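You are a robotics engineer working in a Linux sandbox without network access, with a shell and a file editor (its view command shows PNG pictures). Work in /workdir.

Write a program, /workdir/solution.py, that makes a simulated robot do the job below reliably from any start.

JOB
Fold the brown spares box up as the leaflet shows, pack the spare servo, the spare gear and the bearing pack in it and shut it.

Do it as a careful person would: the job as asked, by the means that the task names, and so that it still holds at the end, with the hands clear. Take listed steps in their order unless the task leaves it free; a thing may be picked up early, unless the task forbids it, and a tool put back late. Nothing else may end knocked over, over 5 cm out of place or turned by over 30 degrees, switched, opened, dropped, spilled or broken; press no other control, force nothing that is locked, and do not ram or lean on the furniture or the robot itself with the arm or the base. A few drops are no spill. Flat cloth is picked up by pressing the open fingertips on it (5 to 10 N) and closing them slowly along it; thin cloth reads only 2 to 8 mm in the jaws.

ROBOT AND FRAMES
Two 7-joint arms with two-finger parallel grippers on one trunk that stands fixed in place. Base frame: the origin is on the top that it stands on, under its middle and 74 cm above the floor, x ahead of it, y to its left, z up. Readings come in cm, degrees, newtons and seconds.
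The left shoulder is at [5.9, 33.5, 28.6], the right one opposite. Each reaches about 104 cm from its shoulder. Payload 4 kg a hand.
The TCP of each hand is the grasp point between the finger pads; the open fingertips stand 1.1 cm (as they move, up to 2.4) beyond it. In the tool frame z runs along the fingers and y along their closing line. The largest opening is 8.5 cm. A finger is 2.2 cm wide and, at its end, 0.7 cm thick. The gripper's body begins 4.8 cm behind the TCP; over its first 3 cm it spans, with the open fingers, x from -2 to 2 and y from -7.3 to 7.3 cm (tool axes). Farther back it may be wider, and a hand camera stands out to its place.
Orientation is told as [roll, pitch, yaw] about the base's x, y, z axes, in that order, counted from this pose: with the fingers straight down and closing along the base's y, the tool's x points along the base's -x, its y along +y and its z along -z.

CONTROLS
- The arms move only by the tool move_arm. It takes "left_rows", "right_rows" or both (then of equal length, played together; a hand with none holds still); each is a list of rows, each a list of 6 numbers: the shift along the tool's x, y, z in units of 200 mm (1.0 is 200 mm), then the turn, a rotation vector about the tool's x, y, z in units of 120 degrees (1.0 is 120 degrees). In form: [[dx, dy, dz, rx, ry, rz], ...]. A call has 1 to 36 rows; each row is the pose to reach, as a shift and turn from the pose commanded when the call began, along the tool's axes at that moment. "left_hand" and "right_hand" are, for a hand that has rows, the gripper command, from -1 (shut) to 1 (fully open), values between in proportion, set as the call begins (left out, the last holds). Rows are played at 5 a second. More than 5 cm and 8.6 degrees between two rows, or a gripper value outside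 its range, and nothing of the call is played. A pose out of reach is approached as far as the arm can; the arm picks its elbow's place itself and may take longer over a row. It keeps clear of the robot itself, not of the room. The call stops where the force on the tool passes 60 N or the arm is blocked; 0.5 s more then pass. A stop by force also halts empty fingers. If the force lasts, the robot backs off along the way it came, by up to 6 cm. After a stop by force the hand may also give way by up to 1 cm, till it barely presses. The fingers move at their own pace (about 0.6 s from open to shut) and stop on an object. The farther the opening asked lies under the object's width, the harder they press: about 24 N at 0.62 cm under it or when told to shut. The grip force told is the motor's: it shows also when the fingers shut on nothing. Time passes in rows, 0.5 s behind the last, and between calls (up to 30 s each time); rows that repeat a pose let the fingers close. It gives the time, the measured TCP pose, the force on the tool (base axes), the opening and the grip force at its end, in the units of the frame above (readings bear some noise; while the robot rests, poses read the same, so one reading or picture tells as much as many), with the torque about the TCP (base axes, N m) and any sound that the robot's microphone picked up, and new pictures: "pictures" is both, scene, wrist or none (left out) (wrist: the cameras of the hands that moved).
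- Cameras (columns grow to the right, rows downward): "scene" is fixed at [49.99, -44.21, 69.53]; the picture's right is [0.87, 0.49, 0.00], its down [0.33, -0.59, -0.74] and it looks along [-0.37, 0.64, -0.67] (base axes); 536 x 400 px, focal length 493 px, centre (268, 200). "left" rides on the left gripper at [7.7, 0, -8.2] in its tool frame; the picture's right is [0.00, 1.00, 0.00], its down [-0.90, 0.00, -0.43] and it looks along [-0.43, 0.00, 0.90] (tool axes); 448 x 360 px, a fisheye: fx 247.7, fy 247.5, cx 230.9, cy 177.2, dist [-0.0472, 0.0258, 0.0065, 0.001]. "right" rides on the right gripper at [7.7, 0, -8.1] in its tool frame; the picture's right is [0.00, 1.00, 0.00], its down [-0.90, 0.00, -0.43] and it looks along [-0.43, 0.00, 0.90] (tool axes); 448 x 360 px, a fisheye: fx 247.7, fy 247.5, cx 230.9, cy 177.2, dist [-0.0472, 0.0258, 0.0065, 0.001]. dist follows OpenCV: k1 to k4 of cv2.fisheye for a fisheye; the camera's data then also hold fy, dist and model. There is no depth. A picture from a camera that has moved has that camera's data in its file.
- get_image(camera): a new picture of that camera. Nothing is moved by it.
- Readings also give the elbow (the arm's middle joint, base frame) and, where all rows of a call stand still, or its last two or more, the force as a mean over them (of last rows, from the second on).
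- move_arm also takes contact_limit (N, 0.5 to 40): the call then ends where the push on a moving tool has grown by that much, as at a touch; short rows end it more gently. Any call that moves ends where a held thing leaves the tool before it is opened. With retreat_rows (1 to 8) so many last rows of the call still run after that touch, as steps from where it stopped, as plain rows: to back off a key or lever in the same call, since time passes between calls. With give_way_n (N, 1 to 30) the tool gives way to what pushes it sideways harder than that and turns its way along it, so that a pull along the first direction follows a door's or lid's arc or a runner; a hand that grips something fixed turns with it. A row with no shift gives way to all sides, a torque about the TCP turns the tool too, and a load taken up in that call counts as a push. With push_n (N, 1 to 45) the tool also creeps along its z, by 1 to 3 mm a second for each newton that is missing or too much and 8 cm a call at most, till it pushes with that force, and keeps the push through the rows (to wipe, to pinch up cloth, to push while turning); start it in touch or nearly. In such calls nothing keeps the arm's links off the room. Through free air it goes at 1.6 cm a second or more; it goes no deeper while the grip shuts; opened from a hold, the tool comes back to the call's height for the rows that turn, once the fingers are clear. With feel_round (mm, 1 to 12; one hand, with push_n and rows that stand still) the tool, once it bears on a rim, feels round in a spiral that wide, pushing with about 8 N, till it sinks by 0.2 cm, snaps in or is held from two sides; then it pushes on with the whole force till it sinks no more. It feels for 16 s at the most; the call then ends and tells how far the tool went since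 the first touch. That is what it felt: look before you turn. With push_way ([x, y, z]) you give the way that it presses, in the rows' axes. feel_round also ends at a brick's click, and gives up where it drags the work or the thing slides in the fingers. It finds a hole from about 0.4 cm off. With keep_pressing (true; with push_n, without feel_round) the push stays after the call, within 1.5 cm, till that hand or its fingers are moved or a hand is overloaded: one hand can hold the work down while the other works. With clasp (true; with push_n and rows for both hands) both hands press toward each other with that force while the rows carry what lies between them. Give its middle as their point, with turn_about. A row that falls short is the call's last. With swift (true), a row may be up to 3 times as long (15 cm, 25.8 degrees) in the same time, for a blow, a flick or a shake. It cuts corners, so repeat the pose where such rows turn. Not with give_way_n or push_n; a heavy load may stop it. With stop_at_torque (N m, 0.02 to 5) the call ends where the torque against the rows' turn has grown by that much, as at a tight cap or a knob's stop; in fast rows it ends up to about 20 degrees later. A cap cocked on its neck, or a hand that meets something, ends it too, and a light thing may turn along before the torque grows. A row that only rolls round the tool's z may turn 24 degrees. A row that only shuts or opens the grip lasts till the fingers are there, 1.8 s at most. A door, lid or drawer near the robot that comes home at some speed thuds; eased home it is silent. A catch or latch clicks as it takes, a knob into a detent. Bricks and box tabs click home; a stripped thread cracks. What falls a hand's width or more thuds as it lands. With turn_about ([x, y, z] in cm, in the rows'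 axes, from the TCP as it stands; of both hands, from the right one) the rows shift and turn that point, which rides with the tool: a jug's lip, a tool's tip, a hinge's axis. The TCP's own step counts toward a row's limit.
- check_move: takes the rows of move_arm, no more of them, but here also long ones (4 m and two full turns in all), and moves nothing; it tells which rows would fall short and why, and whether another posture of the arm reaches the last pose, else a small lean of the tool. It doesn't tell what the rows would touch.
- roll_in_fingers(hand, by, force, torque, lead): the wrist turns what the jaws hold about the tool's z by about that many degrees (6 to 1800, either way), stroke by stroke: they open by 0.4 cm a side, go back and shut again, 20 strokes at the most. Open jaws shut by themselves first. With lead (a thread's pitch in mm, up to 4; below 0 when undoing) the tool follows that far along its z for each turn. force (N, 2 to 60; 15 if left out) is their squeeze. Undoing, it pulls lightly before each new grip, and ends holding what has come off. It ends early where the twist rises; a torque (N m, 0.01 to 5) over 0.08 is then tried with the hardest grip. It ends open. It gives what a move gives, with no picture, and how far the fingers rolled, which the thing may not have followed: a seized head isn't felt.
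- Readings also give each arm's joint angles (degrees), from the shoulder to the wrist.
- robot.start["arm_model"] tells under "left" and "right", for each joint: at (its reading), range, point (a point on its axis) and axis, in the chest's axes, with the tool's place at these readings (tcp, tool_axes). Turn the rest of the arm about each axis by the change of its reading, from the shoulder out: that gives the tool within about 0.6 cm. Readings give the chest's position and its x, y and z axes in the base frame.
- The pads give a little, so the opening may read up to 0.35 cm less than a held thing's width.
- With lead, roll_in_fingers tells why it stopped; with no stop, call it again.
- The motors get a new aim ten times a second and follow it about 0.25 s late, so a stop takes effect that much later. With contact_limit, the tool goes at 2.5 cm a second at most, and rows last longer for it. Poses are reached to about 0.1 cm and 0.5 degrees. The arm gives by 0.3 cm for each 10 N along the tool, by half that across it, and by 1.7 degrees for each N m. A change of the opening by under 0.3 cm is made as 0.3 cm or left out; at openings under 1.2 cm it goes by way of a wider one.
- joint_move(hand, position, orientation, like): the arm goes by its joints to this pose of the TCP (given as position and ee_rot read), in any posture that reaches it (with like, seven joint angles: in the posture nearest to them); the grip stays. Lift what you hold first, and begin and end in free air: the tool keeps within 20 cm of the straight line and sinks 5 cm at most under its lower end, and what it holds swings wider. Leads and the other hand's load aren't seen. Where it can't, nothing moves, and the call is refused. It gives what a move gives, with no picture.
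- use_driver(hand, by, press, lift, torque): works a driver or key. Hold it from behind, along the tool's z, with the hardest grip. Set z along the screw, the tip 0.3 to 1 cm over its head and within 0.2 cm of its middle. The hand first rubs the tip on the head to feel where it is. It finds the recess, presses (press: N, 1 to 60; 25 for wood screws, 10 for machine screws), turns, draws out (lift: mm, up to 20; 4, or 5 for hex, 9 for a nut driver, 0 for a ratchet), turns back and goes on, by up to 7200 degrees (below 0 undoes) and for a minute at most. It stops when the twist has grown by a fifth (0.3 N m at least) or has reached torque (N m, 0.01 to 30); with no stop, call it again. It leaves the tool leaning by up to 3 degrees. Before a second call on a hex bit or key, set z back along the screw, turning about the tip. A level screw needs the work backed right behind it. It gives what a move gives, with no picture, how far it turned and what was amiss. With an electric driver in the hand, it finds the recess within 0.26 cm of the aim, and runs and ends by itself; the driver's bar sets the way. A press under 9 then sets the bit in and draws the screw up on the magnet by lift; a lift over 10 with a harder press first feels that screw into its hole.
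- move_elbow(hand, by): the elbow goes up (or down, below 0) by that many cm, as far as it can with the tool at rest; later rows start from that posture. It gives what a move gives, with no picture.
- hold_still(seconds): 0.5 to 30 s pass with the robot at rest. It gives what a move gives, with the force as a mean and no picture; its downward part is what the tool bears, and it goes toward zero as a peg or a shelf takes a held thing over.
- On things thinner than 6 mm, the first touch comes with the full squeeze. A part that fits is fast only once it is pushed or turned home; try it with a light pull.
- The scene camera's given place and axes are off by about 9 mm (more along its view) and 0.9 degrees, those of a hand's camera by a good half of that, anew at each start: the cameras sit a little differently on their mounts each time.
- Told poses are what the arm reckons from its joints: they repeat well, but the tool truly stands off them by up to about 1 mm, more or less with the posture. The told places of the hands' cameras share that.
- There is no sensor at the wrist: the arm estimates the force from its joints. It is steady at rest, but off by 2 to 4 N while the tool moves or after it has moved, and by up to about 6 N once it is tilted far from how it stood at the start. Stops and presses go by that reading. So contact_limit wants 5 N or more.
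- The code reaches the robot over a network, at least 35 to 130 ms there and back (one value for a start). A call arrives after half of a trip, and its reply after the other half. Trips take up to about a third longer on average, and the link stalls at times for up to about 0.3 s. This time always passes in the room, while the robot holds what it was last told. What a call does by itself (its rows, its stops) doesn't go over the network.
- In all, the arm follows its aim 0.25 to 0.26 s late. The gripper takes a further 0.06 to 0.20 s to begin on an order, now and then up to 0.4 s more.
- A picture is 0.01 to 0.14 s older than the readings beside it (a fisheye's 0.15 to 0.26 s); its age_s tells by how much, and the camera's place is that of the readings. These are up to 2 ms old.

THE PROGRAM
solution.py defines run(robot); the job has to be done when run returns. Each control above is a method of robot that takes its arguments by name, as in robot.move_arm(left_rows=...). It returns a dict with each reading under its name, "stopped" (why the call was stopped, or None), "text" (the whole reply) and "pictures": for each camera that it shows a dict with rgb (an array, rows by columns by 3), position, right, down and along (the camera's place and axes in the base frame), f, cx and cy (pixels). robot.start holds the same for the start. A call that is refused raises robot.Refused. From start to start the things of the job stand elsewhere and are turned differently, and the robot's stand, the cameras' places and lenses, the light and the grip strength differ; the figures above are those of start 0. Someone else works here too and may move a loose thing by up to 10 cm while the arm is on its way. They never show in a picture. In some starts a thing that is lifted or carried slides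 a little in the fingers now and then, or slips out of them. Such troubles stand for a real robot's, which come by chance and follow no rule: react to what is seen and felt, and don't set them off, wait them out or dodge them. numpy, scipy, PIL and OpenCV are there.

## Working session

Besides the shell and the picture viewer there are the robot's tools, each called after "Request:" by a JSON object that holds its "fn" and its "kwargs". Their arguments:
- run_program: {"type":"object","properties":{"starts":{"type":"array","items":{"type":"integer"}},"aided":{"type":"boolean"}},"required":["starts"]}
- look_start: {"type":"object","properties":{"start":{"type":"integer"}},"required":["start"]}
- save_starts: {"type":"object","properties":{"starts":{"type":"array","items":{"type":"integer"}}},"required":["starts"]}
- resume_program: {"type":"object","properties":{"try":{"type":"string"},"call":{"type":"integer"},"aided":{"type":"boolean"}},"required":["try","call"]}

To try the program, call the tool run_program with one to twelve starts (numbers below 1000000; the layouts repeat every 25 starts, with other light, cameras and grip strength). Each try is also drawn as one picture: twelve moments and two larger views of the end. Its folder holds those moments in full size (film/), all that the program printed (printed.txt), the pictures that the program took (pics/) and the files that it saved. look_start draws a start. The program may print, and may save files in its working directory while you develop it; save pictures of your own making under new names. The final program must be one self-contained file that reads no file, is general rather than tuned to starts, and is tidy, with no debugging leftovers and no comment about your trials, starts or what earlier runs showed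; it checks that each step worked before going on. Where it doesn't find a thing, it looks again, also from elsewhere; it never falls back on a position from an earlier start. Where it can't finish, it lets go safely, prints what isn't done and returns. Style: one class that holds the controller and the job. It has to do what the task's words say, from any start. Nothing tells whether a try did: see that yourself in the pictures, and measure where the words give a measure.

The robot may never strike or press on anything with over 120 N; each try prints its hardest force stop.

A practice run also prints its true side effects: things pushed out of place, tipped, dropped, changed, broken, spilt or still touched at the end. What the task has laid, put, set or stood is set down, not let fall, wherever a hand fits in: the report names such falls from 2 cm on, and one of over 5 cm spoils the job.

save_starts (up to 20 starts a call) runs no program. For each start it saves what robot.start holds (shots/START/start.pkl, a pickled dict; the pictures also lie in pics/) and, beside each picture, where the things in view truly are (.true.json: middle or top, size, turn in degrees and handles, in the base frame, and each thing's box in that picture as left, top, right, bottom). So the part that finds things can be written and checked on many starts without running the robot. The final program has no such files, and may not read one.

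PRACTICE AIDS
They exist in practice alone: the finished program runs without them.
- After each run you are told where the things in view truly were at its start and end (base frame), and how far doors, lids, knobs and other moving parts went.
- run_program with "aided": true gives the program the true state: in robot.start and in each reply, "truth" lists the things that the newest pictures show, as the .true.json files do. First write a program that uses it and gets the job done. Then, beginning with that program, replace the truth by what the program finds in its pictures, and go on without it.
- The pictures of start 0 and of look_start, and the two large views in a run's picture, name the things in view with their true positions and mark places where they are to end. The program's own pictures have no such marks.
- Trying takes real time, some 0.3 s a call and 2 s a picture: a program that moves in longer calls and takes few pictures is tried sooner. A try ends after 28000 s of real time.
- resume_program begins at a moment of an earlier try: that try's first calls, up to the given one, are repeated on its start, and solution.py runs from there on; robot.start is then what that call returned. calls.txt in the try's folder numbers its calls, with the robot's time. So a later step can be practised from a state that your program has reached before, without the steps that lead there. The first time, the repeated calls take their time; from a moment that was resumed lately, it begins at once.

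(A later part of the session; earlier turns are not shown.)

```bash
cd /workdir; for s in 23 3 14; do echo "--- $s"; sed -n '/pack bearing/,$p' runs/148_start$s/log.txt | grep -v posture | cut -c1-190; done
```

```text
--- 23
== 881 pack bearing pack
    890 STOP stopped in row 2 (left hand): the held thing left the tool; the commanded pose is now the measured one
  carry 898 bearing pack [42. 38.  2.] -> [42.4 38.  11.7] True ([42.6, 38.1, 1.1], 0)
  carry 924 bearing pack [42. 38. 12.] -> [ 20.5 -27.4 -14.6] True ([21.3, -27.4, 1.4], 0)
  NOTE redo 928 34.491688065773566 0.0
plan [  26.  -25. -134.] 4s  | [  18.  -19. -134.] bw:6 | [  26.  -25. -134.] lid:6
== 928 back wall t=1587
  tow 949 [  26.  -25. -134.] -> [  18.   -19.2 -134.5] goal [  18.  -19. -134.]
  by right x 0.0 1.0 0.0 z 0.2 -0.0 -1.0 hold 0.6 -2.6 3.0 z -0.2 0.2 -0.9
  hold [0.02, 0.01] [ -9.2 -10.5  37.6] 
  NOTE close ['left', 'right', 'scene']
  look 979 [  18.1  -19.6 -135. ] err [0.03, 0.0, 0.27]  {'lid': (4, 0), 'bw': (1, 5)}
  NOTE close ['left', 'right', 'left', 'left', 'scene']
  look 990 [  18.1  -19.6 -135. ] err [-0.04, 0.02, 0.33]  {'lid': (5, 0), 'bw': (1, 5)}
  FAILED back wall
lowering ('back wall', False) 0.6471903964966366
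== 990 lid t=1718
  tow 1010 [  18.  -20. -135.] -> [  25.5  -25.1 -134.9] goal [  26.  -25. -134.]
  by right x 0.0 1.0 -0.3 z -0.0 -0.3 -1.0 hold -0.0 -4.8 7.2 z 0.0 0.5 -0.9
  hold [0.26, 0.71] [ -5.  -12.2  35.5] 
  NOTE close ['left', 'right', 'scene']
  look 1045 [  25.8  -25.8 -134. ] err [0.0, 0.01, -0.21]  {'lid': (8, 0), 'bw': (-1, 6)}
  NOTE close ['left', 'right', 'right', 'right', 'scene']
  look 1057 [  25.8  -25.8 -134. ] err [0.03, -0.02, -0.32]  {'lid': (10, 0), 'bw': (-2, 6)}
  FAILED lid
  NOTE redo 1057 -1.7779506697806917 10.43542316540322
plan [  26.  -26. -134.] 3s  | [  17.  -18. -134.] bw:8 | [  24.  -24. -134.] lid:8
== 1057 back wall t=1859
  tow 1076 [  26.  -26. -134.] -> [  16.8  -18.5 -133.8] goal [  17.  -18. -134.]
  by right x 0.0 1.0 0.0 z 0.4 -0.0 -0.9 hold 0.6 -2.6 3.0 z -0.2 0.2 -0.9
  hold [0.02, 0.02] [-7.4 -7.3 37.6] 
  NOTE close ['left', 'right', 'scene']
  look 1106 [  16.9  -18.8 -134. ] err [0.08, 0.05, 0.3]  {'lid': (6, 4), 'bw': (42, 45)}
  NOTE close ['left', 'right', 'left', 'left', 'scene']
  look 1125 [  16.9  -18.8 -134. ] err [0.01, 0.08, 0.05]  {'lid': (5, 4), 'bw': (43, 45)}
  tow 1144 [  17.  -19. -134.] -> [  24.3  -24.2 -133.9] goal [  24.  -24. -134.]
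== 1144 lid t=2009
  NOTE look took 8 calls
  by right x 0.0 0.9 -0.5 z -0.0 -0.5 -0.9 hold -0.0 -4.8 7.2 z 0.0 0.5 -0.9
  hold [0.17, 0.58] [ -6.1 -10.9  31.5] 
  NOTE close ['left', 'right', 'scene']
  look 1186 [  24.3  -24.6 -134. ] err [0.05, 0.06, -0.16]  {'lid': (90, 95), 'bw': (88, 88)}
FINISHED
t=2124 calls=1192 real=900
--- 3
== 845 pack bearing pack
  carry 867 bearing pack [10. 58. 60.] -> [ 27.1 -21.3 262. ] True ([27.3, -21.5, 1.4], 0)
  NOTE redo 871 37.222704804827906 0.0
plan [ 23. -19.  -8.] 6s  | [21.  3. -8.] bw:8 | [ 23. -19.  -8.] lid:9
== 871 back wall t=1436
  tow 892 [ 23. -19.  -8.] -> [21.5  3.2 -7.8] goal [21.  3. -8.]
  by left x -0.0 -1.0 0.0 z -0.4 0.0 -0.9 hold -0.6 -2.6 3.0 z 0.2 0.2 -0.9
  hold [0.01, -0.01] [-1.  -7.6 37.4] 
  NOTE close ['left', 'right', 'scene']
  look 920 [21.4  3.3 -8. ] err [-0.11, 0.11, -0.19]  {'lid': (0, 0), 'bw': (4, 5)}
  NOTE close ['left', 'right', 'right', 'right', 'scene']
  look 931 [21.4  3.3 -8. ] err [-0.02, 0.11, -0.04]  {'lid': (5, 0), 'bw': (0, 5)}
  FAILED back wall
lowering ('back wall', False) 0.4210889225583814
== 931 lid t=1559
  tow 948 [21.  3. -8.] -> [ 23.  -19.3  -7.5] goal [ 23. -19.  -8.]
  by left x 0.0 1.0 -0.3 z -0.0 -0.3 -1.0 hold 1.1 -4.8 6.9 z -0.5 0.4 -0.8
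  hold [0.02, 0.17] [  3.1 -10.6  32.3] 
  NOTE close ['left', 'right', 'scene']
  look 981 [ 22.8 -19.3  -8. ] err [0.1, 0.03, 0.38]  {'lid': (4, 0), 'bw': (1, 5)}
  NOTE close ['left', 'right', 'left', 'left', 'scene']
  look 994 [ 22.8 -19.3  -8. ] err [0.11, 0.06, 0.05]  {'lid': (4, 0), 'bw': (3, 5)}
  FAILED lid
  NOTE redo 994 2.7011140693160343 3.8020727066891182
plan [ 23. -19.  -8.] 5s  | [21. 17. -8.] bw:9 | [23. 35. -8.] lid:10
== 994 back wall t=1684
  tow 1016 [ 23. -19.  -8.] -> [21.5 16.6 -7.7] goal [21. 17. -8.]
  by left x 0.0 1.0 -0.0 z -0.2 0.0 -1.0 hold -0.6 -2.6 3.0 z 0.2 0.2 -0.9
  hold [0.03, 0.02] [ -2.3 -10.8  38.1] 
  NOTE close ['left', 'right', 'scene']
  look 1045 [21.5 16.7 -8. ] err [-0.09, 0.15, -0.38]  {'lid': (2, 4), 'bw': (47, 45)}
  NOTE close ['left', 'right', 'right', 'right', 'scene']
  look 1058 [21.5 16.7 -8. ] err [-0.03, 0.14, 0.16]  {'lid': (14, 4), 'bw': (36, 45)}
  tow 1079 [21. 17. -8.] -> [23.2 35.1 -8.2] goal [23. 35. -8.]
== 1079 lid t=1849
  by left x 0.0 0.9 -0.5 z -0.0 -0.5 -0.9 hold 0.6 -4.8 7.1 z -0.3 0.5 -0.9
  hold [0.02, 0.83] [ -1.5 -14.3  31.8] 
  NOTE close ['left', 'right', 'scene']
  look 1111 [23.  35.3 -7. ] err [0.05, 0.02, -0.34]  {'lid': (91, 95), 'bw': (87, 88)}
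FINISHED
t=1942 calls=1119 real=886
--- 14
== 766 pack bearing pack
  carry 788 bearing pack [  3. -10. -29.] -> [31.1 25.7 77.1] True ([31.7, 25.5, 1.4], 0)
  NOTE redo 792 38.440594120739966 0.0
plan [ 27.  28. -12.] 4s  | [ 39.  33. -12.] bw:7 lid:6
== 792 back wall t=1336
  tow 811 [ 27.  28. -12.] -> [ 39.3  32.5 -12.5] goal [ 39.  33. -12.]
  by left x 0.0 1.0 0.0 z 0.2 -0.0 -1.0 hold 0.6 -2.6 3.0 z -0.2 0.2 -0.9
  hold [0.13, 0.38] [ -1.7 -15.3  37.4] 
  NOTE close ['left', 'right', 'scene']
  look 837 [ 39.4  32.8 -13. ] err [-0.03, 0.09, 0.17]  {'bw': (3, 8), 'lid': (4, -2)}
  NOTE close ['left', 'right', 'right', 'right', 'scene']
  look 848 [ 39.4  32.8 -13. ] err [-0.07, -0.03, 0.25]  {'bw': (2, 8), 'lid': (5, -2)}
  FAILED back wall
lowering ('back wall', False) 1.8890850588429413
== 848 lid t=1447
  by left x 0.0 0.9 -0.5 z -0.0 -0.5 -0.9 hold -0.0 -4.8 7.2 z 0.0 0.5 -0.9
  hold [0.13, 1.1] [ -2.6 -11.6  32.5] 
  NOTE close ['left', 'right', 'scene']
  look 880 [ 39.8  33.7 -13. ] err [-0.0, -0.07, 0.27]  {'bw': (-1, 7), 'lid': (7, -2)}
  NOTE close ['left', 'right', 'left', 'left', 'scene']
  look 893 [ 39.8  33.7 -13. ] err [0.03, 0.03, 0.21]  {'bw': (0, 7), 'lid': (7, -2)}
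  FAILED lid
  NOTE redo 893 -0.05860443841097003 7.170594129751188
plan [ 40.  34. -13.] 3s  | [ 37.  34. -13.] bw:9 lid:8
== 893 back wall t=1543
  tow 910 [ 40.  34. -13.] -> [ 37.   33.7 -12.7] goal [ 37.  34. -13.]
  by left x 0.0 1.0 -0.0 z -0.2 0.0 -1.0 hold -0.6 -2.6 3.0 z 0.2 0.2 -0.9
  hold [0.05, 0.33] [ -4.8 -14.9  37.2] 
  NOTE close ['left', 'right', 'scene']
  look 937 [ 37.1  34.  -13. ] err [-0.16, -0.15, -0.14]  {'bw': (43, 39), 'lid': (-3, 3)}
  NOTE close ['left', 'right', 'right', 'right', 'scene']
  look 948 [ 37.1  34.  -13. ] err [-0.13, -0.03, -0.04]  {'bw': (31, 39), 'lid': (13, 3)}
== 948 lid t=1647
  by left x 0.0 0.9 -0.5 z -0.0 -0.5 -0.9 hold 0.6 -4.8 7.1 z -0.3 0.5 -0.9
  hold [0.09, 1.25] [-2.  -9.  30.3] 
  NOTE close ['left', 'right', 'scene']
  look 981 [ 37.3  34.7 -13. ] err [0.01, 0.03, 0.05]  {'bw': (89, 88), 'lf': (52, 83), 'lid': (88, 95)}
FINISHED
t=1739 calls=987 real=773
```

```bash
cd /workdir && cat src/*.py > solution.py && python -m py_compile solution.py && cp solution.py my/solution_149.py && rm -rf my/src_149 && cp -r src my/src_149 && awk 'length>120' solution.py | wc -l; python -m pyflakes solution.py 2>/dev/null | head; grep -n -i "truth\|open(\|pickle\|debug\|TODO" solution.py | head; grep -n "print(" solution.py
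```

```text
0
2412:            print(f"Stopped: {trouble}.  Not done: {', '.join(unfolded + unpacked) or 'clear the hands'}.")
2415:            print("The box is folded, packed and shut.")
```

Request:
{"fn": "run_program", "kwargs": {"starts": [342002,115023,863014,47516,720005,294011,508018,131000,676007,955012,82019,439024]}}

```text
start 342002: the program ran to its end; ended at 1658 s after 935 calls; force stops 0; side effects: none; picture: runs/149_start342002/film.png
truly, at the start (base frame, cm): brown spares box middle [16.3, 16.0, 0.2], turned 176.0 degrees; spare servo middle [15.5, 42.8, 1.0], turned -163.0 degrees; brown spares box inside top [16.2, 15.9, 0.3], turned 176.0 degrees; spare gear middle [7.9, 56.5, 1.0], turned -140.0 degrees; bearing pack middle [16.5, -24.0, 1.1], turned -45.0 degrees; box leaflet middle [43.7, 15.2, 13.3], turned -103.0 degrees; brown spares box left back ear middle [27.6, 5.3, 0.2], turned to 0.0 degrees (shut 90.0, open 0.0); brown spares box left lid wing middle [26.0, -4.6, 0.2], turned to 0.0 degrees (shut 90.0, open 0.0); brown spares box left side middle [28.3, 15.3, 0.2], turned to 0.0 degrees (shut 90.0, open 0.0); brown spares box back wall middle [15.6, 6.0, 0.2], turned to -0.0 degrees (shut 90.0, open 0.0); brown spares box lid middle [15.0, -3.5, 0.2], turned to 0.0 degrees (shut 90.0, open 0.0); brown spares box left front ear middle [28.9, 25.5, 0.2], turned to -0.0 degrees (shut 90.0, open 0.0); brown spares box lid flap middle [14.4, -12.6, 0.2], turned to 0.0 degrees (shut 90.0, open 0.0); brown spares box front wall middle [16.9, 26.1, 0.2], turned to -0.0 degrees (shut 90.0, open 0.0); brown spares box right lid wing middle [4.0, -3.1, 0.2], turned to 0.0 degrees (shut 90.0, open 0.0);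 brown spares box wall top middle [17.1, 28.8, 0.2], turned to -0.0 degrees (shut 90.0, open 0.0)
truly, at the end (base frame, cm): box leaflet middle [43.7, 15.2, 13.3], turned -103.0 degrees
truly, parts that move: brown spares box left back ear turns from 90 (shut) to 0 (open) degrees: 0 at the start, -14.7 to 150.1 on the way, 89.4 at the end; brown spares box left lid wing turns from 90 (shut) to 0 (open) degrees: 0 at the start, 0 to 157 on the way, 93.3 at the end; brown spares box left side turns from 90 (shut) to 0 (open) degrees: 0 at the start, 0 to 141.6 on the way, 89.8 at the end; brown spares box back wall turns from 90 (shut) to 0 (open) degrees: -0 at the start, -0.1 to 90.5 on the way, 87.5 at the end; brown spares box lid turns from 90 (shut) to 0 (open) degrees: 0 at the start, -0.2 to 94.7 on the way, 94.7 at the end; brown spares box left front ear turns from 90 (shut) to 0 (open) degrees: -0 at the start, -14.7 to 156.7 on the way, 89.6 at the end; brown spares box lid flap turns from 90 (shut) to 0 (open) degrees: 0 at the start, 0 to 99.1 on the way, 84.9 at the end; brown spares box front wall turns from 90 (shut) to 0 (open) degrees: -0 at the start, -0.3 to 91.7 on the way, 89.4 at the end
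The box is folded, packed and shut.

start 115023: the program ran to its end; ended at 1752 s after 979 calls; force stops 0; side effects: none; picture: runs/149_start115023/film.png
truly, at the start (base frame, cm): brown spares box middle [10.7, 16.8, 0.2], turned -165.0 degrees; spare servo middle [17.4, 42.6, 1.0], turned 40.0 degrees; brown spares box inside top [10.8, 16.7, 0.3], turned -165.0 degrees; spare gear middle [15.3, 54.2, 1.0], turned 120.0 degrees; bearing pack middle [25.0, -17.1, 1.1], turned 173.0 degrees; box leaflet middle [41.9, 5.5, 13.3], turned -88.0 degrees; brown spares box left lid wing middle [26.7, 0.6, 0.2], turned to 0.0 degrees (shut 90.0, open 0.0); brown spares box left back ear middle [25.0, 10.4, 0.2], turned to 0.0 degrees (shut 90.0, open 0.0); brown spares box lid middle [15.9, -2.1, 0.2], turned to 0.0 degrees (shut 90.0, open 0.0); brown spares box left side middle [22.4, 20.0, 0.2], turned to 0.0 degrees (shut 90.0, open 0.0); brown spares box lid flap middle [18.4, -10.9, 0.2], turned to 0.0 degrees (shut 90.0, open 0.0); brown spares box back wall middle [13.4, 7.1, 0.2], turned to -0.0 degrees (shut 90.0, open 0.0); brown spares box left front ear middle [19.6, 29.9, 0.2], turned to -0.0 degrees (shut 90.0, open 0.0); brown spares box right lid wing middle [5.4, -5.3, 0.2], turned to 0.0 degrees (shut 90.0, open 0.0); brown spares box right back ear middle [1.8, 4.0, 0.2], turned to 0.0 degrees (shut 90.0, open 0.0)
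truly, at the end (base frame, cm): brown spares box inside top [27.4, -30.1, 0.3], turned -164.0 degrees; box leaflet middle [41.9, 5.5, 13.3], turned -88.0 degrees
truly, parts that move: brown spares box left lid wing turns from 90 (shut) to 0 (open) degrees: 0 at the start, 0 to 156.1 on the way, 92.5 at the end; brown spares box left back ear turns from 90 (shut) to 0 (open) degrees: 0 at the start, -12.2 to 158.2 on the way, 89.4 at the end; brown spares box lid turns from 90 (shut) to 0 (open) degrees: 0 at the start, -0.3 to 94.7 on the way, 94.7 at the end; brown spares box left side turns from 90 (shut) to 0 (open) degrees: 0 at the start, 0 to 140.4 on the way, 89.9 at the end; brown spares box lid flap turns from 90 (shut) to 0 (open) degrees: 0 at the start, 0 to 91.9 on the way, 83.3 at the end; brown spares box back wall turns from 90 (shut) to 0 (open) degrees: -0 at the start, -0.2 to 90.5 on the way, 87.5 at the end; brown spares box left front ear turns from 90 (shut) to 0 (open) degrees: -0 at the start, -12.2 to 162.1 on the way, 89.6 at the end; brown spares box right lid wing turns from 90 (shut) to 0 (open) degrees: 0 at the start, 0 to 154.6 on the way, 91.6 at the end
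The box is folded, packed and shut.

start 863014: the program ran to its end; ended at 1496 s after 860 calls; force stops 0; side effects: none; picture: runs/149_start863014/film.png
truly, at the start (base frame, cm): brown spares box middle [26.5, 35.7, 0.2], turned 123.0 degrees; spare servo middle [47.8, 50.7, 1.0], turned 21.0 degrees; brown spares box inside top [26.4, 35.6, 0.3], turned 123.0 degrees; spare gear middle [25.0, 57.5, 1.0], turned -45.0 degrees; bearing pack middle [3.2, -9.8, 1.1], turned 153.0 degrees; box leaflet middle [31.8, 1.8, 13.3], turned -149.0 degrees; brown spares box inner wall middle [39.6, 44.1, 0.2], turned to 0.0 degrees (shut 90.0, open 0.0); brown spares box wall top middle [37.3, 42.6, 0.2], turned to -0.0 degrees (shut 90.0, open 0.0); brown spares box right front ear middle [28.7, 51.4, 0.2], turned to -0.0 degrees (shut 90.0, open 0.0); brown spares box front wall middle [35.0, 41.1, 0.2], turned to -0.0 degrees (shut 90.0, open 0.0); brown spares box right side middle [20.0, 45.9, 0.2], turned to 0.0 degrees (shut 90.0, open 0.0); brown spares box left front ear middle [41.7, 31.1, 0.2], turned to -0.0 degrees (shut 90.0, open 0.0); brown spares box left back ear middle [24.6, 20.2, 0.2], turned to 0.0 degrees (shut 90.0, open 0.0); brown spares box left side middle [33.0, 25.6, 0.2], turned to 0.0 degrees (shut 90.0, open 0.0); brown spares box left lid wing middle [15.7, 15.7, 0.2], turned to 0.0 degrees (shut 90.0, open 0.0); brown spares box right back ear middle [11.6, 40.4, 0.2], turned to 0.0 degrees (shut 90.0, open 0.0)
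truly, at the end (base frame, cm): brown spares box inside top [27.0, 27.1, 0.3], turned -43.0 degrees; box leaflet middle [31.8, 1.8, 13.3], turned -149.0 degrees; brown spares box right side middle [34.0, 20.4, 2.6], turned to 89.7 degrees (shut 90.0, open 0.0); brown spares box wall top middle [21.9, 21.6, 5.0], turned to 86.0 degrees (shut 90.0, open 0.0); brown spares box right lid wing middle [33.9, 21.2, 2.8], turned to 94.5 degrees (shut 90.0, open 0.0); brown spares box front wall middle [21.7, 21.3, 2.6], turned to 89.4 degrees (shut 90.0, open 0.0); brown spares box inner wall middle [22.2, 21.8, 2.6], turned to 93.7 degrees (shut 90.0, open 0.0); brown spares box lid flap middle [22.5, 22.2, 2.4], turned to 84.2 degrees (shut 90.0, open 0.0)
truly, parts that move: brown spares box inner wall turns from 90 (shut) to 0 (open) degrees: 0 at the start, 0 to 125 on the way, 93.7 at the end; brown spares box wall top turns from 90 (shut) to 0 (open) degrees: -0 at the start, -2.1 to 89.9 on the way, 86 at the end; brown spares box right front ear turns from 90 (shut) to 0 (open) degrees: -0 at the start, -9.9 to 153.8 on the way, 89.6 at the end; brown spares box front wall turns from 90 (shut) to 0 (open) degrees: -0 at the start, -0.1 to 91.9 on the way, 89.4 at the end; brown spares box right side turns from 90 (shut) to 0 (open) degrees: 0 at the start, 0 to 139.3 on the way, 89.7 at the end; brown spares box left front ear turns from 90 (shut) to 0 (open) degrees: -0 at the start, -11.4 to 163.4 on the way, 89.6 at the end; brown spares box left back ear turns from 90 (shut) to 0 (open) degrees: 0 at the start, -11.3 to 154.1 on the way, 89.5 at the end; brown spares box left side turns from 90 (shut) to 0 (open) degrees: 0 at the start, 0 to 140 on the way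, 89.6 at the end
The box is folded, packed and shut.

start 47516: the program ran to its end; ended at 1436 s after 858 calls; force stops 0; side effects: none; picture: runs/149_start47516/film.png
truly, at the start (base frame, cm): brown spares box middle [27.2, 38.5, 0.2], turned 151.0 degrees; spare servo middle [31.5, 63.1, 1.0], turned 170.0 degrees; brown spares box inside top [27.1, 38.4, 0.3], turned 151.0 degrees; spare gear middle [46.9, 57.7, 1.0], turned -30.0 degrees; bearing pack middle [12.6, 7.8, 1.1], turned 143.0 degrees; box leaflet middle [31.6, -3.4, 13.3], turned -150.0 degrees; brown spares box inner wall middle [34.8, 52.0, 0.2], turned to 0.0 degrees (shut 90.0, open 0.0); brown spares box wall top middle [33.5, 49.7, 0.2], turned to -0.0 degrees (shut 90.0, open 0.0); brown spares box front wall middle [32.1, 47.3, 0.2], turned to -0.0 degrees (shut 90.0, open 0.0); brown spares box left front ear middle [42.7, 41.6, 0.2], turned to -0.0 degrees (shut 90.0, open 0.0); brown spares box right front ear middle [21.7, 53.3, 0.2], turned to -0.0 degrees (shut 90.0, open 0.0); brown spares box left lid wing middle [27.1, 15.7, 0.2], turned to 0.0 degrees (shut 90.0, open 0.0); brown spares box left back ear middle [32.8, 23.9, 0.2], turned to 0.0 degrees (shut 90.0, open 0.0); brown spares box left side middle [37.7, 32.6, 0.2], turned to 0.0 degrees (shut 90.0, open 0.0); brown spares box right side middle [16.7, 44.4, 0.2], turned to 0.0 degrees (shut 90.0, open 0.0); brown spares box lid flap middle [13.2, 13.4, 0.2], turned to 0.0 degrees (shut 90.0, open 0.0)
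truly, at the end (base frame, cm): brown spares box inside top [27.6, 24.3, 0.3], turned -29.0 degrees; box leaflet middle [31.6, -3.4, 13.3], turned -150.0 degrees; brown spares box wall top middle [24.0, 17.8, 5.0], turned to 86.1 degrees (shut 90.0, open 0.0); brown spares box front wall middle [23.8, 17.5, 2.6], turned to 89.5 degrees (shut 90.0, open 0.0); brown spares box inner wall middle [24.1, 18.1, 2.6], turned to 93.9 degrees (shut 90.0, open 0.0); brown spares box lid flap middle [24.4, 18.4, 2.4], turned to 84.0 degrees (shut 90.0, open 0.0); brown spares box right side middle [36.0, 19.4, 2.6], turned to 89.7 degrees (shut 90.0, open 0.0); brown spares box right lid wing middle [35.8, 20.1, 2.8], turned to 92.7 degrees (shut 90.0, open 0.0)
truly, parts that move: brown spares box inner wall turns from 90 (shut) to 0 (open) degrees: 0 at the start, 0 to 125.9 on the way, 93.9 at the end; brown spares box wall top turns from 90 (shut) to 0 (open) degrees: -0 at the start, -1.3 to 90.5 on the way, 86.1 at the end; brown spares box front wall turns from 90 (shut) to 0 (open) degrees: -0 at the start, -0 to 92.5 on the way, 89.5 at the end; brown spares box left front ear turns from 90 (shut) to 0 (open) degrees: -0 at the start, -2.5 to 158.2 on the way, 89.6 at the end; brown spares box right front ear turns from 90 (shut) to 0 (open) degrees: -0 at the start, -11.4 to 157.6 on the way, 89.6 at the end; brown spares box left lid wing turns from 90 (shut) to 0 (open) degrees: 0 at the start, 0 to 158 on the way, 93.7 at the end; brown spares box left back ear turns from 90 (shut) to 0 (open) degrees: 0 at the start, -2.4 to 154 on the way, 89.4 at the end; brown spares box left side turns from 90 (shut) to 0 (open) degrees: 0 at the start, 0 to 135.8 on the way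, 89.6 at the end
The box is folded, packed and shut.

start 720005: the program ran to its end; ended at 1773 s after 1025 calls; force stops 0; side effects: none; picture: runs/149_start720005/film.png
truly, at the start (base frame, cm): brown spares box middle [20.2, -8.5, 0.2], turned 166.0 degrees; spare servo middle [33.0, 15.0, 1.0], turned -37.0 degrees; brown spares box inside top [20.1, -8.6, 0.3], turned 166.0 degrees; spare gear middle [11.2, 24.6, 1.0], turned 98.0 degrees; bearing pack middle [23.4, -55.9, 1.1], turned 122.0 degrees; brown spares box left front ear middle [34.3, -1.4, 0.2], turned to -0.0 degrees (shut 90.0, open 0.0); box leaflet middle [50.0, -18.7, 13.3], turned -93.0 degrees; brown spares box left side middle [31.9, -11.4, 0.2], turned to 0.0 degrees (shut 90.0, open 0.0); brown spares box inner wall middle [23.9, 6.6, 0.2], turned to 0.0 degrees (shut 90.0, open 0.0); brown spares box wall top middle [23.2, 4.0, 0.2], turned to -0.0 degrees (shut 90.0, open 0.0); brown spares box front wall middle [22.6, 1.3, 0.2], turned to -0.0 degrees (shut 90.0, open 0.0); brown spares box left back ear middle [29.4, -21.1, 0.2], turned to 0.0 degrees (shut 90.0, open 0.0); brown spares box left lid wing middle [26.1, -30.5, 0.2], turned to 0.0 degrees (shut 90.0, open 0.0); brown spares box right front ear middle [10.9, 4.4, 0.2], turned to -0.0 degrees (shut 90.0, open 0.0); brown spares box back wall middle [17.7, -18.3, 0.2], turned to -0.0 degrees (shut 90.0, open 0.0)
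truly, at the end (base frame, cm): brown spares box inside top [35.1, 27.5, 0.3], turned 121.0 degrees; box leaflet middle [50.0, -18.7, 13.3], turned -93.0 degrees
truly, parts that move: brown spares box left front ear turns from 90 (shut) to 0 (open) degrees: -0 at the start, -11.6 to 158.7 on the way, 89.6 at the end; brown spares box left side turns from 90 (shut) to 0 (open) degrees: 0 at the start, 0 to 140.1 on the way, 90 at the end; brown spares box inner wall turns from 90 (shut) to 0 (open) degrees: 0 at the start, -0.6 to 125.4 on the way, 92.6 at the end; brown spares box wall top turns from 90 (shut) to 0 (open) degrees: -0 at the start, -0 to 90.7 on the way, 86.6 at the end; brown spares box front wall turns from 90 (shut) to 0 (open) degrees: -0 at the start, -0.1 to 90.9 on the way, 89.4 at the end; brown spares box left back ear turns from 90 (shut) to 0 (open) degrees: 0 at the start, -11.6 to 158.2 on the way, 89.4 at the end; brown spares box left lid wing turns from 90 (shut) to 0 (open) degrees: 0 at the start, 0 to 157.6 on the way, 93.6 at the end; brown spares box right front ear turns from 90 (shut) to 0 (open) degrees: -0 at the start, -10 to 155.4 on the way, 89.6 at the end
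The box is folded, packed and shut.

start 294011: the program ran to its end; ended at 1693 s after 999 calls; force stops 0; side effects: none; picture: runs/149_start294011/film.png
truly, at the start (base frame, cm): brown spares box middle [8.7, 15.9, 0.2], turned -171.0 degrees; spare servo middle [32.0, 42.5, 1.0], turned 50.0 degrees; brown spares box inside top [8.7, 15.7, 0.3], turned -171.0 degrees; spare gear middle [22.0, 40.2, 1.0], turned 1.0 degrees; bearing pack middle [13.0, -21.7, 1.1], turned 163.0 degrees; box leaflet middle [43.5, 1.6, 13.3], turned -103.0 degrees; brown spares box left back ear middle [22.1, 7.8, 0.2], turned to 0.0 degrees (shut 90.0, open 0.0); brown spares box left lid wing middle [22.7, -2.1, 0.2], turned to 0.0 degrees (shut 90.0, open 0.0); brown spares box left side middle [20.6, 17.7, 0.2], turned to 0.0 degrees (shut 90.0, open 0.0); brown spares box back wall middle [10.2, 5.9, 0.2], turned to -0.0 degrees (shut 90.0, open 0.0); brown spares box left front ear middle [19.0, 27.8, 0.2], turned to -0.0 degrees (shut 90.0, open 0.0); brown spares box lid middle [11.7, -3.5, 0.2], turned to 0.0 degrees (shut 90.0, open 0.0)
truly, at the end (base frame, cm): brown spares box middle [26.8, 28.1, 0.2], turned -21.0 degrees; brown spares box inside top [26.9, 28.2, 0.3], turned -21.0 degrees; box leaflet middle [43.5, 1.6, 13.3], turned -103.0 degrees
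truly, parts that move: brown spares box left back ear turns from 90 (shut) to 0 (open) degrees: 0 at the start, -8.9 to 145.4 on the way, 89.4 at the end; brown spares box left lid wing turns from 90 (shut) to 0 (open) degrees: 0 at the start, 0 to 155.8 on the way, 92.5 at the end; brown spares box left side turns from 90 (shut) to 0 (open) degrees: 0 at the start, 0 to 138.8 on the way, 89.6 at the end; brown spares box back wall turns from 90 (shut) to 0 (open) degrees: -0 at the start, -0.1 to 90.5 on the way, 87.5 at the end; brown spares box left front ear turns from 90 (shut) to 0 (open) degrees: -0 at the start, -8.9 to 158.3 on the way, 89.6 at the end; brown spares box lid turns from 90 (shut) to 0 (open) degrees: 0 at the start, -0.3 to 94.7 on the way, 94.7 at the end; brown spares box inner wall turns from 90 (shut) to 0 (open) degrees: 0 at the start, 0 to 124.9 on the way, 93.2 at the end; brown spares box wall top turns from 90 (shut) to 0 (open) degrees: -0 at the start, -2 to 90.2 on the way, 86.1 at the end
The box is folded, packed and shut.

start 508018: the program ran to its end; ended at 1605 s after 899 calls; force stops 0; side effects: none; picture: runs/149_start508018/film.png
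truly, at the start (base frame, cm): brown spares box middle [17.4, -12.8, 0.2], turned 167.0 degrees; spare servo middle [9.2, 10.8, 1.0], turned 89.0 degrees; brown spares box inside top [17.4, -12.9, 0.3], turned 167.0 degrees; spare gear middle [14.6, 21.1, 1.0], turned 44.0 degrees; bearing pack middle [18.1, -49.3, 1.1], turned -10.0 degrees; box leaflet middle [44.4, -25.4, 13.3], turned -98.0 degrees; brown spares box left front ear middle [31.5, -5.5, 0.2], turned to -0.0 degrees (shut 90.0, open 0.0); brown spares box left lid wing middle [23.7, -34.7, 0.2], turned to 0.0 degrees (shut 90.0, open 0.0); brown spares box left side middle [29.2, -15.5, 0.2], turned to 0.0 degrees (shut 90.0, open 0.0); brown spares box lid flap middle [10.9, -40.8, 0.2], turned to 0.0 degrees (shut 90.0, open 0.0); brown spares box left back ear middle [26.9, -25.2, 0.2], turned to 0.0 degrees (shut 90.0, open 0.0); brown spares box inner wall middle [20.9, 2.3, 0.2], turned to 0.0 degrees (shut 90.0, open 0.0); brown spares box wall top middle [20.3, -0.3, 0.2], turned to -0.0 degrees (shut 90.0, open 0.0); brown spares box front wall middle [19.7, -2.9, 0.2], turned to -0.0 degrees (shut 90.0, open 0.0)
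truly, at the end (base frame, cm): brown spares box middle [35.6, 32.6, 0.2], turned -178.0 degrees; brown spares box inside top [35.6, 32.5, 0.3], turned -178.0 degrees; box leaflet middle [44.4, -25.4, 13.3], turned -98.0 degrees
truly, parts that move: brown spares box left front ear turns from 90 (shut) to 0 (open) degrees: -0 at the start, -13.8 to 157.3 on the way, 89.6 at the end; brown spares box left lid wing turns from 90 (shut) to 0 (open) degrees: 0 at the start, 0 to 160.5 on the way, 95.3 at the end; brown spares box left side turns from 90 (shut) to 0 (open) degrees: 0 at the start, 0 to 141.1 on the way, 89.8 at the end; brown spares box lid flap turns from 90 (shut) to 0 (open) degrees: 0 at the start, 0 to 104.9 on the way, 84.3 at the end; brown spares box left back ear turns from 90 (shut) to 0 (open) degrees: 0 at the start, -13.8 to 158.3 on the way, 89.4 at the end; brown spares box inner wall turns from 90 (shut) to 0 (open) degrees: 0 at the start, 0 to 123.8 on the way, 91.4 at the end; brown spares box wall top turns from 90 (shut) to 0 (open) degrees: -0 at the start, -0 to 90.7 on the way, 88.1 at the end; brown spares box front wall turns from 90 (shut) to 0 (open) degrees: -0 at the start, -0.1 to 90.9 on the way, 89.4 at the end
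The box is folded, packed and shut.

start 131000: the program ran to its end; ended at 1585 s after 889 calls; force stops 0; side effects: none; picture: runs/149_start131000/film.png
truly, at the start (base frame, cm): brown spares box middle [15.9, 13.5, 0.2], turned 9.0 degrees; spare servo middle [16.8, -14.1, 1.0], turned -32.0 degrees; brown spares box inside top [15.9, 13.7, 0.3], turned 9.0 degrees; spare gear middle [4.2, -11.8, 1.0], turned -132.0 degrees; bearing pack middle [17.8, 60.9, 1.1], turned -113.0 degrees; brown spares box right front ear middle [29.4, 5.3, 0.2], turned to -0.0 degrees (shut 90.0, open 0.0); brown spares box right side middle [27.8, 15.4, 0.2], turned to 0.0 degrees (shut 90.0, open 0.0); brown spares box front wall middle [17.5, 3.6, 0.2], turned to -0.0 degrees (shut 90.0, open 0.0); brown spares box wall top middle [17.9, 0.9, 0.2], turned to -0.0 degrees (shut 90.0, open 0.0); brown spares box inner wall middle [18.3, -1.8, 0.2], turned to 0.0 degrees (shut 90.0, open 0.0); brown spares box right back ear middle [26.3, 25.3, 0.2], turned to 0.0 degrees (shut 90.0, open 0.0); brown spares box back wall middle [14.3, 23.5, 0.2], turned to -0.0 degrees (shut 90.0, open 0.0); brown spares box right lid wing middle [23.7, 34.9, 0.2], turned to 0.0 degrees (shut 90.0, open 0.0); brown spares box left front ear middle [5.6, 1.5, 0.2], turned to -0.0 degrees (shut 90.0, open 0.0)
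truly, at the end (base frame, cm): 
truly, parts that move: brown spares box right front ear turns from 90 (shut) to 0 (open) degrees: -0 at the start, -13.1 to 158.6 on the way, 89.6 at the end; brown spares box right side turns from 90 (shut) to 0 (open) degrees: 0 at the start, 0 to 140.8 on the way, 89.6 at the end; brown spares box front wall turns from 90 (shut) to 0 (open) degrees: -0 at the start, -0 to 91.3 on the way, 89.4 at the end; brown spares box wall top turns from 90 (shut) to 0 (open) degrees: -0 at the start, -0.8 to 89.8 on the way, 85.9 at the end; brown spares box inner wall turns from 90 (shut) to 0 (open) degrees: 0 at the start, 0 to 125.5 on the way, 93.6 at the end; brown spares box right back ear turns from 90 (shut) to 0 (open) degrees: 0 at the start, -13.1 to 154.6 on the way, 89.4 at the end; brown spares box back wall turns from 90 (shut) to 0 (open) degrees: -0 at the start, -0.1 to 90.5 on the way, 87.5 at the end; brown spares box right lid wing turns from 90 (shut) to 0 (open) degrees: 0 at the start, 0 to 161.6 on the way, 95.9 at the end
The box is folded, packed and shut.

start 676007: the program ran to its end; ended at 1620 s after 959 calls; force stops 0; side effects: none; picture: runs/149_start676007/film.png
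truly, at the start (base frame, cm): brown spares box middle [13.7, 17.5, 0.2], turned -6.0 degrees; spare servo middle [26.9, -15.2, 1.0], turned -175.0 degrees; brown spares box inside top [13.7, 17.7, 0.3], turned -6.0 degrees; spare gear middle [12.2, -15.5, 1.0], turned -3.0 degrees; bearing pack middle [19.7, 57.5, 1.1], turned -43.0 degrees; brown spares box right front ear middle [24.5, 6.0, 0.2], turned to -0.0 degrees (shut 90.0, open 0.0); brown spares box right side middle [25.7, 16.1, 0.2], turned to 0.0 degrees (shut 90.0, open 0.0); brown spares box right back ear middle [26.8, 26.1, 0.2], turned to 0.0 degrees (shut 90.0, open 0.0); brown spares box front wall middle [12.6, 7.5, 0.2], turned to -0.0 degrees (shut 90.0, open 0.0); brown spares box wall top middle [12.3, 4.8, 0.2], turned to -0.0 degrees (shut 90.0, open 0.0); brown spares box inner wall middle [12.0, 2.1, 0.2], turned to 0.0 degrees (shut 90.0, open 0.0); brown spares box lid flap middle [16.9, 46.0, 0.2], turned to 0.0 degrees (shut 90.0, open 0.0); brown spares box right lid wing middle [26.9, 36.1, 0.2], turned to 0.0 degrees (shut 90.0, open 0.0); brown spares box back wall middle [14.8, 27.5, 0.2], turned to -0.0 degrees (shut 90.0, open 0.0); brown spares box lid middle [15.9, 37.0, 0.2], turned to 0.0 degrees (shut 90.0, open 0.0)
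truly, at the end (base frame, cm): brown spares box inside top [22.7, -20.5, 0.3], turned -6.0 degrees
truly, parts that move: brown spares box right front ear turns from 90 (shut) to 0 (open) degrees: -0 at the start, -15.9 to 161.6 on the way, 89.6 at the end; brown spares box right side turns from 90 (shut) to 0 (open) degrees: 0 at the start, 0 to 141.9 on the way, 89.8 at the end; brown spares box right back ear turns from 90 (shut) to 0 (open) degrees: 0 at the start, -15.8 to 154.4 on the way, 89.4 at the end; brown spares box front wall turns from 90 (shut) to 0 (open) degrees: -0 at the start, -0.7 to 90.9 on the way, 89.4 at the end; brown spares box wall top turns from 90 (shut) to 0 (open) degrees: -0 at the start, -2 to 89.6 on the way, 87 at the end; brown spares box inner wall turns from 90 (shut) to 0 (open) degrees: 0 at the start, 0 to 124.9 on the way, 92.4 at the end; brown spares box lid flap turns from 90 (shut) to 0 (open) degrees: 0 at the start, 0 to 98.1 on the way, 84.7 at the end; brown spares box right lid wing turns from 90 (shut) to 0 (open) degrees: 0 at the start, 0 to 159.8 on the way, 95 at the end
The box is folded, packed and shut.

start 955012: the program ran to its end; ended at 1413 s after 816 calls; force stops 0; side effects: none; picture: runs/149_start955012/film.png
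truly, at the start (base frame, cm): brown spares box middle [23.5, -25.2, 0.2], turned 12.0 degrees; spare servo middle [26.6, -60.3, 1.0], turned 134.0 degrees; brown spares box inside top [23.4, -25.0, 0.3], turned 12.0 degrees; spare gear middle [27.5, -48.9, 1.0], turned -12.0 degrees; bearing pack middle [10.3, 21.7, 1.1], turned 90.0 degrees; brown spares box right lid wing middle [30.1, -3.4, 0.2], turned to 0.0 degrees (shut 90.0, open 0.0); brown spares box right back ear middle [33.2, -12.9, 0.2], turned to 0.0 degrees (shut 90.0, open 0.0); brown spares box right side middle [35.3, -22.7, 0.2], turned to 0.0 degrees (shut 90.0, open 0.0); brown spares box lid middle [19.4, -6.0, 0.2], turned to 0.0 degrees (shut 90.0, open 0.0); brown spares box back wall middle [21.4, -15.3, 0.2], turned to -0.0 degrees (shut 90.0, open 0.0); brown spares box lid flap middle [17.5, 2.9, 0.2], turned to 0.0 degrees (shut 90.0, open 0.0); brown spares box right front ear middle [37.4, -32.7, 0.2], turned to -0.0 degrees (shut 90.0, open 0.0); brown spares box inner wall middle [26.6, -40.4, 0.2], turned to 0.0 degrees (shut 90.0, open 0.0); brown spares box wall top middle [26.1, -37.7, 0.2], turned to -0.0 degrees (shut 90.0, open 0.0); brown spares box left lid wing middle [8.6, -8.0, 0.2], turned to 0.0 degrees (shut 90.0, open 0.0); brown spares box front wall middle [25.5, -35.1, 0.2], turned to -0.0 degrees (shut 90.0, open 0.0)
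truly, at the end (base frame, cm): brown spares box inside top [32.8, -31.1, 0.3], turned -3.0 degrees
truly, parts that move: brown spares box right lid wing turns from 90 (shut) to 0 (open) degrees: 0 at the start, 0 to 160.1 on the way, 95 at the end; brown spares box right back ear turns from 90 (shut) to 0 (open) degrees: 0 at the start, -17.9 to 158.6 on the way, 89.4 at the end; brown spares box right side turns from 90 (shut) to 0 (open) degrees: 0 at the start, 0 to 142.5 on the way, 89.7 at the end; brown spares box lid turns from 90 (shut) to 0 (open) degrees: 0 at the start, -0.2 to 94.8 on the way, 94.8 at the end; brown spares box back wall turns from 90 (shut) to 0 (open) degrees: -0 at the start, -0.1 to 90.6 on the way, 87.5 at the end; brown spares box lid flap turns from 90 (shut) to 0 (open) degrees: 0 at the start, 0 to 96.5 on the way, 83.2 at the end; brown spares box right front ear turns from 90 (shut) to 0 (open) degrees: -0 at the start, -17.9 to 159.7 on the way, 89.6 at the end; brown spares box inner wall turns from 90 (shut) to 0 (open) degrees: 0 at the start, 0 to 125.5 on the way, 93.8 at the end
The box is folded, packed and shut.

start 82019: the program ran to its end; ended at 1566 s after 870 calls; force stops 0; side effects: none; picture: runs/149_start82019/film.png
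truly, at the start (base frame, cm): brown spares box middle [12.1, 14.6, 0.2], turned -4.0 degrees; spare servo middle [23.1, -25.3, 1.0], turned -91.0 degrees; brown spares box inside top [12.1, 14.8, 0.3], turned -4.0 degrees; spare gear middle [16.0, -18.2, 1.0], turned 5.0 degrees; bearing pack middle [30.1, 54.3, 1.1], turned -180.0 degrees; brown spares box right front ear middle [23.5, 3.6, 0.2], turned to -0.0 degrees (shut 90.0, open 0.0); brown spares box right side middle [24.1, 13.8, 0.2], turned to 0.0 degrees (shut 90.0, open 0.0); brown spares box right back ear middle [24.7, 23.8, 0.2], turned to 0.0 degrees (shut 90.0, open 0.0); brown spares box front wall middle [11.5, 4.5, 0.2], turned to -0.0 degrees (shut 90.0, open 0.0); brown spares box wall top middle [11.3, 1.8, 0.2], turned to -0.0 degrees (shut 90.0, open 0.0); brown spares box inner wall middle [11.1, -0.9, 0.2], turned to 0.0 degrees (shut 90.0, open 0.0); brown spares box right lid wing middle [24.4, 33.8, 0.2], turned to 0.0 degrees (shut 90.0, open 0.0); brown spares box back wall middle [12.7, 24.6, 0.2], turned to -0.0 degrees (shut 90.0, open 0.0)
truly, at the end (base frame, cm): brown spares box middle [27.5, -31.8, 0.2], turned -4.0 degrees; brown spares box inside top [27.5, -31.6, 0.3], turned -4.0 degrees
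truly, parts that move: brown spares box right front ear turns from 90 (shut) to 0 (open) degrees: -0 at the start, -17.8 to 159.1 on the way, 89.6 at the end; brown spares box right side turns from 90 (shut) to 0 (open) degrees: 0 at the start, 0 to 142.4 on the way, 89.8 at the end; brown spares box right back ear turns from 90 (shut) to 0 (open) degrees: 0 at the start, -17.8 to 159.4 on the way, 89.4 at the end; brown spares box front wall turns from 90 (shut) to 0 (open) degrees: -0 at the start, -0.7 to 91.1 on the way, 89.5 at the end; brown spares box wall top turns from 90 (shut) to 0 (open) degrees: -0 at the start, -2 to 89.7 on the way, 85.3 at the end; brown spares box inner wall turns from 90 (shut) to 0 (open) degrees: 0 at the start, 0 to 125.1 on the way, 95.1 at the end; brown spares box right lid wing turns from 90 (shut) to 0 (open) degrees: 0 at the start, 0 to 160.8 on the way, 95.4 at the end; brown spares box back wall turns from 90 (shut) to 0 (open) degrees: -0 at the start, -0.1 to 90.6 on the way, 87.5 at the end
The box is folded, packed and shut.

start 439024: the program ran to its end; ended at 1531 s after 888 calls; force stops 0; side effects: none; picture: runs/149_start439024/film.png
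truly, at the start (base frame, cm): brown spares box middle [21.9, -30.2, 0.2], turned 3.0 degrees; spare servo middle [31.6, -60.2, 1.0], turned 152.0 degrees; brown spares box inside top [21.9, -30.0, 0.3], turned 3.0 degrees; spare gear middle [13.2, -70.6, 1.0], turned -74.0 degrees; bearing pack middle [6.4, 11.5, 1.1], turned 105.0 degrees; brown spares box right front ear middle [34.5, -39.9, 0.2], turned to -0.0 degrees (shut 90.0, open 0.0); brown spares box right lid wing middle [32.0, -9.8, 0.2], turned to 0.0 degrees (shut 90.0, open 0.0); brown spares box right back ear middle [33.5, -19.6, 0.2], turned to 0.0 degrees (shut 90.0, open 0.0); brown spares box inner wall middle [22.7, -45.7, 0.2], turned to 0.0 degrees (shut 90.0, open 0.0); brown spares box wall top middle [22.6, -43.0, 0.2], turned to -0.0 degrees (shut 90.0, open 0.0); brown spares box front wall middle [22.4, -40.3, 0.2], turned to -0.0 degrees (shut 90.0, open 0.0); brown spares box right side middle [34.0, -29.6, 0.2], turned to 0.0 degrees (shut 90.0, open 0.0); brown spares box lid middle [21.0, -10.6, 0.2], turned to 0.0 degrees (shut 90.0, open 0.0); brown spares box lid flap middle [20.6, -1.5, 0.2], turned to 0.0 degrees (shut 90.0, open 0.0)
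truly, at the end (base frame, cm): 
truly, parts that move: brown spares box right front ear turns from 90 (shut) to 0 (open) degrees: -0 at the start, -14.1 to 155.3 on the way, 89.6 at the end; brown spares box right lid wing turns from 90 (shut) to 0 (open) degrees: 0 at the start, 0 to 158.9 on the way, 94.5 at the end; brown spares box right back ear turns from 90 (shut) to 0 (open) degrees: 0 at the start, -14.1 to 158.2 on the way, 89.4 at the end; brown spares box inner wall turns from 90 (shut) to 0 (open) degrees: 0 at the start, 0 to 125.3 on the way, 95.1 at the end; brown spares box wall top turns from 90 (shut) to 0 (open) degrees: -0 at the start, -2.1 to 89.9 on the way, 85.2 at the end; brown spares box front wall turns from 90 (shut) to 0 (open) degrees: -0 at the start, -0.2 to 91 on the way, 89.5 at the end; brown spares box right side turns from 90 (shut) to 0 (open) degrees: 0 at the start, 0 to 141.3 on the way, 89.8 at the end; brown spares box lid turns from 90 (shut) to 0 (open) degrees: 0 at the start, -0.5 to 94.7 on the way, 94.7 at the end
The box is folded, packed and shut.
```

```bash
cd /workdir && cat my/fin.py && python my/fin.py 149; grep -l "Warning\|Traceback" runs/149_*/printed.txt
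```

```text
import sys,glob,cv2,numpy as np
# for each try: the look before the lid is shut (both hands, best for items), and the last look
rows=[]
def colour(im):
    h=cv2.cvtColor(im,cv2.COLOR_BGR2HSV); s=h[...,1]>130
    return min((s&((h[...,0]<6)|(h[...,0]>172))&(h[...,2]>60)).sum(),(s&(h[...,0]>100)&(h[...,0]<120)&(h[...,2]>60)).sum(),(s&(h[...,0]>22)&(h[...,0]<34)&(h[...,2]>140)).sum())
for d in sorted(glob.glob(f'/workdir/runs/{sys.argv[1]}_*')):
    fs=sorted(glob.glob(d+'/pics/*.png'),key=lambda f:int(f.split('/')[-1].split('_')[0]))
    hands=[f for f in fs[-10:-3] if 'scene' not in f]
    best=max(hands,key=lambda f:colour(cv2.imread(f)))
    ims=[cv2.imread(f) for f in (best,fs[-3],fs[-2])]
    ims=[cv2.resize(i[0:300,40:420],(266,210)) for i in ims]
    cv2.putText(ims[0],d[-4:]+' '+best.split('/')[-1][:-4],(2,14),0,0.5,(0,0,255),2); rows.append(np.hstack(ims))
if len(rows)%2: rows.append(rows[0]*0)
cv2.imwrite('/workdir/my/m.png',np.vstack([np.hstack(rows[i:i+2]) for i in range(0,len(rows),2)]))
```

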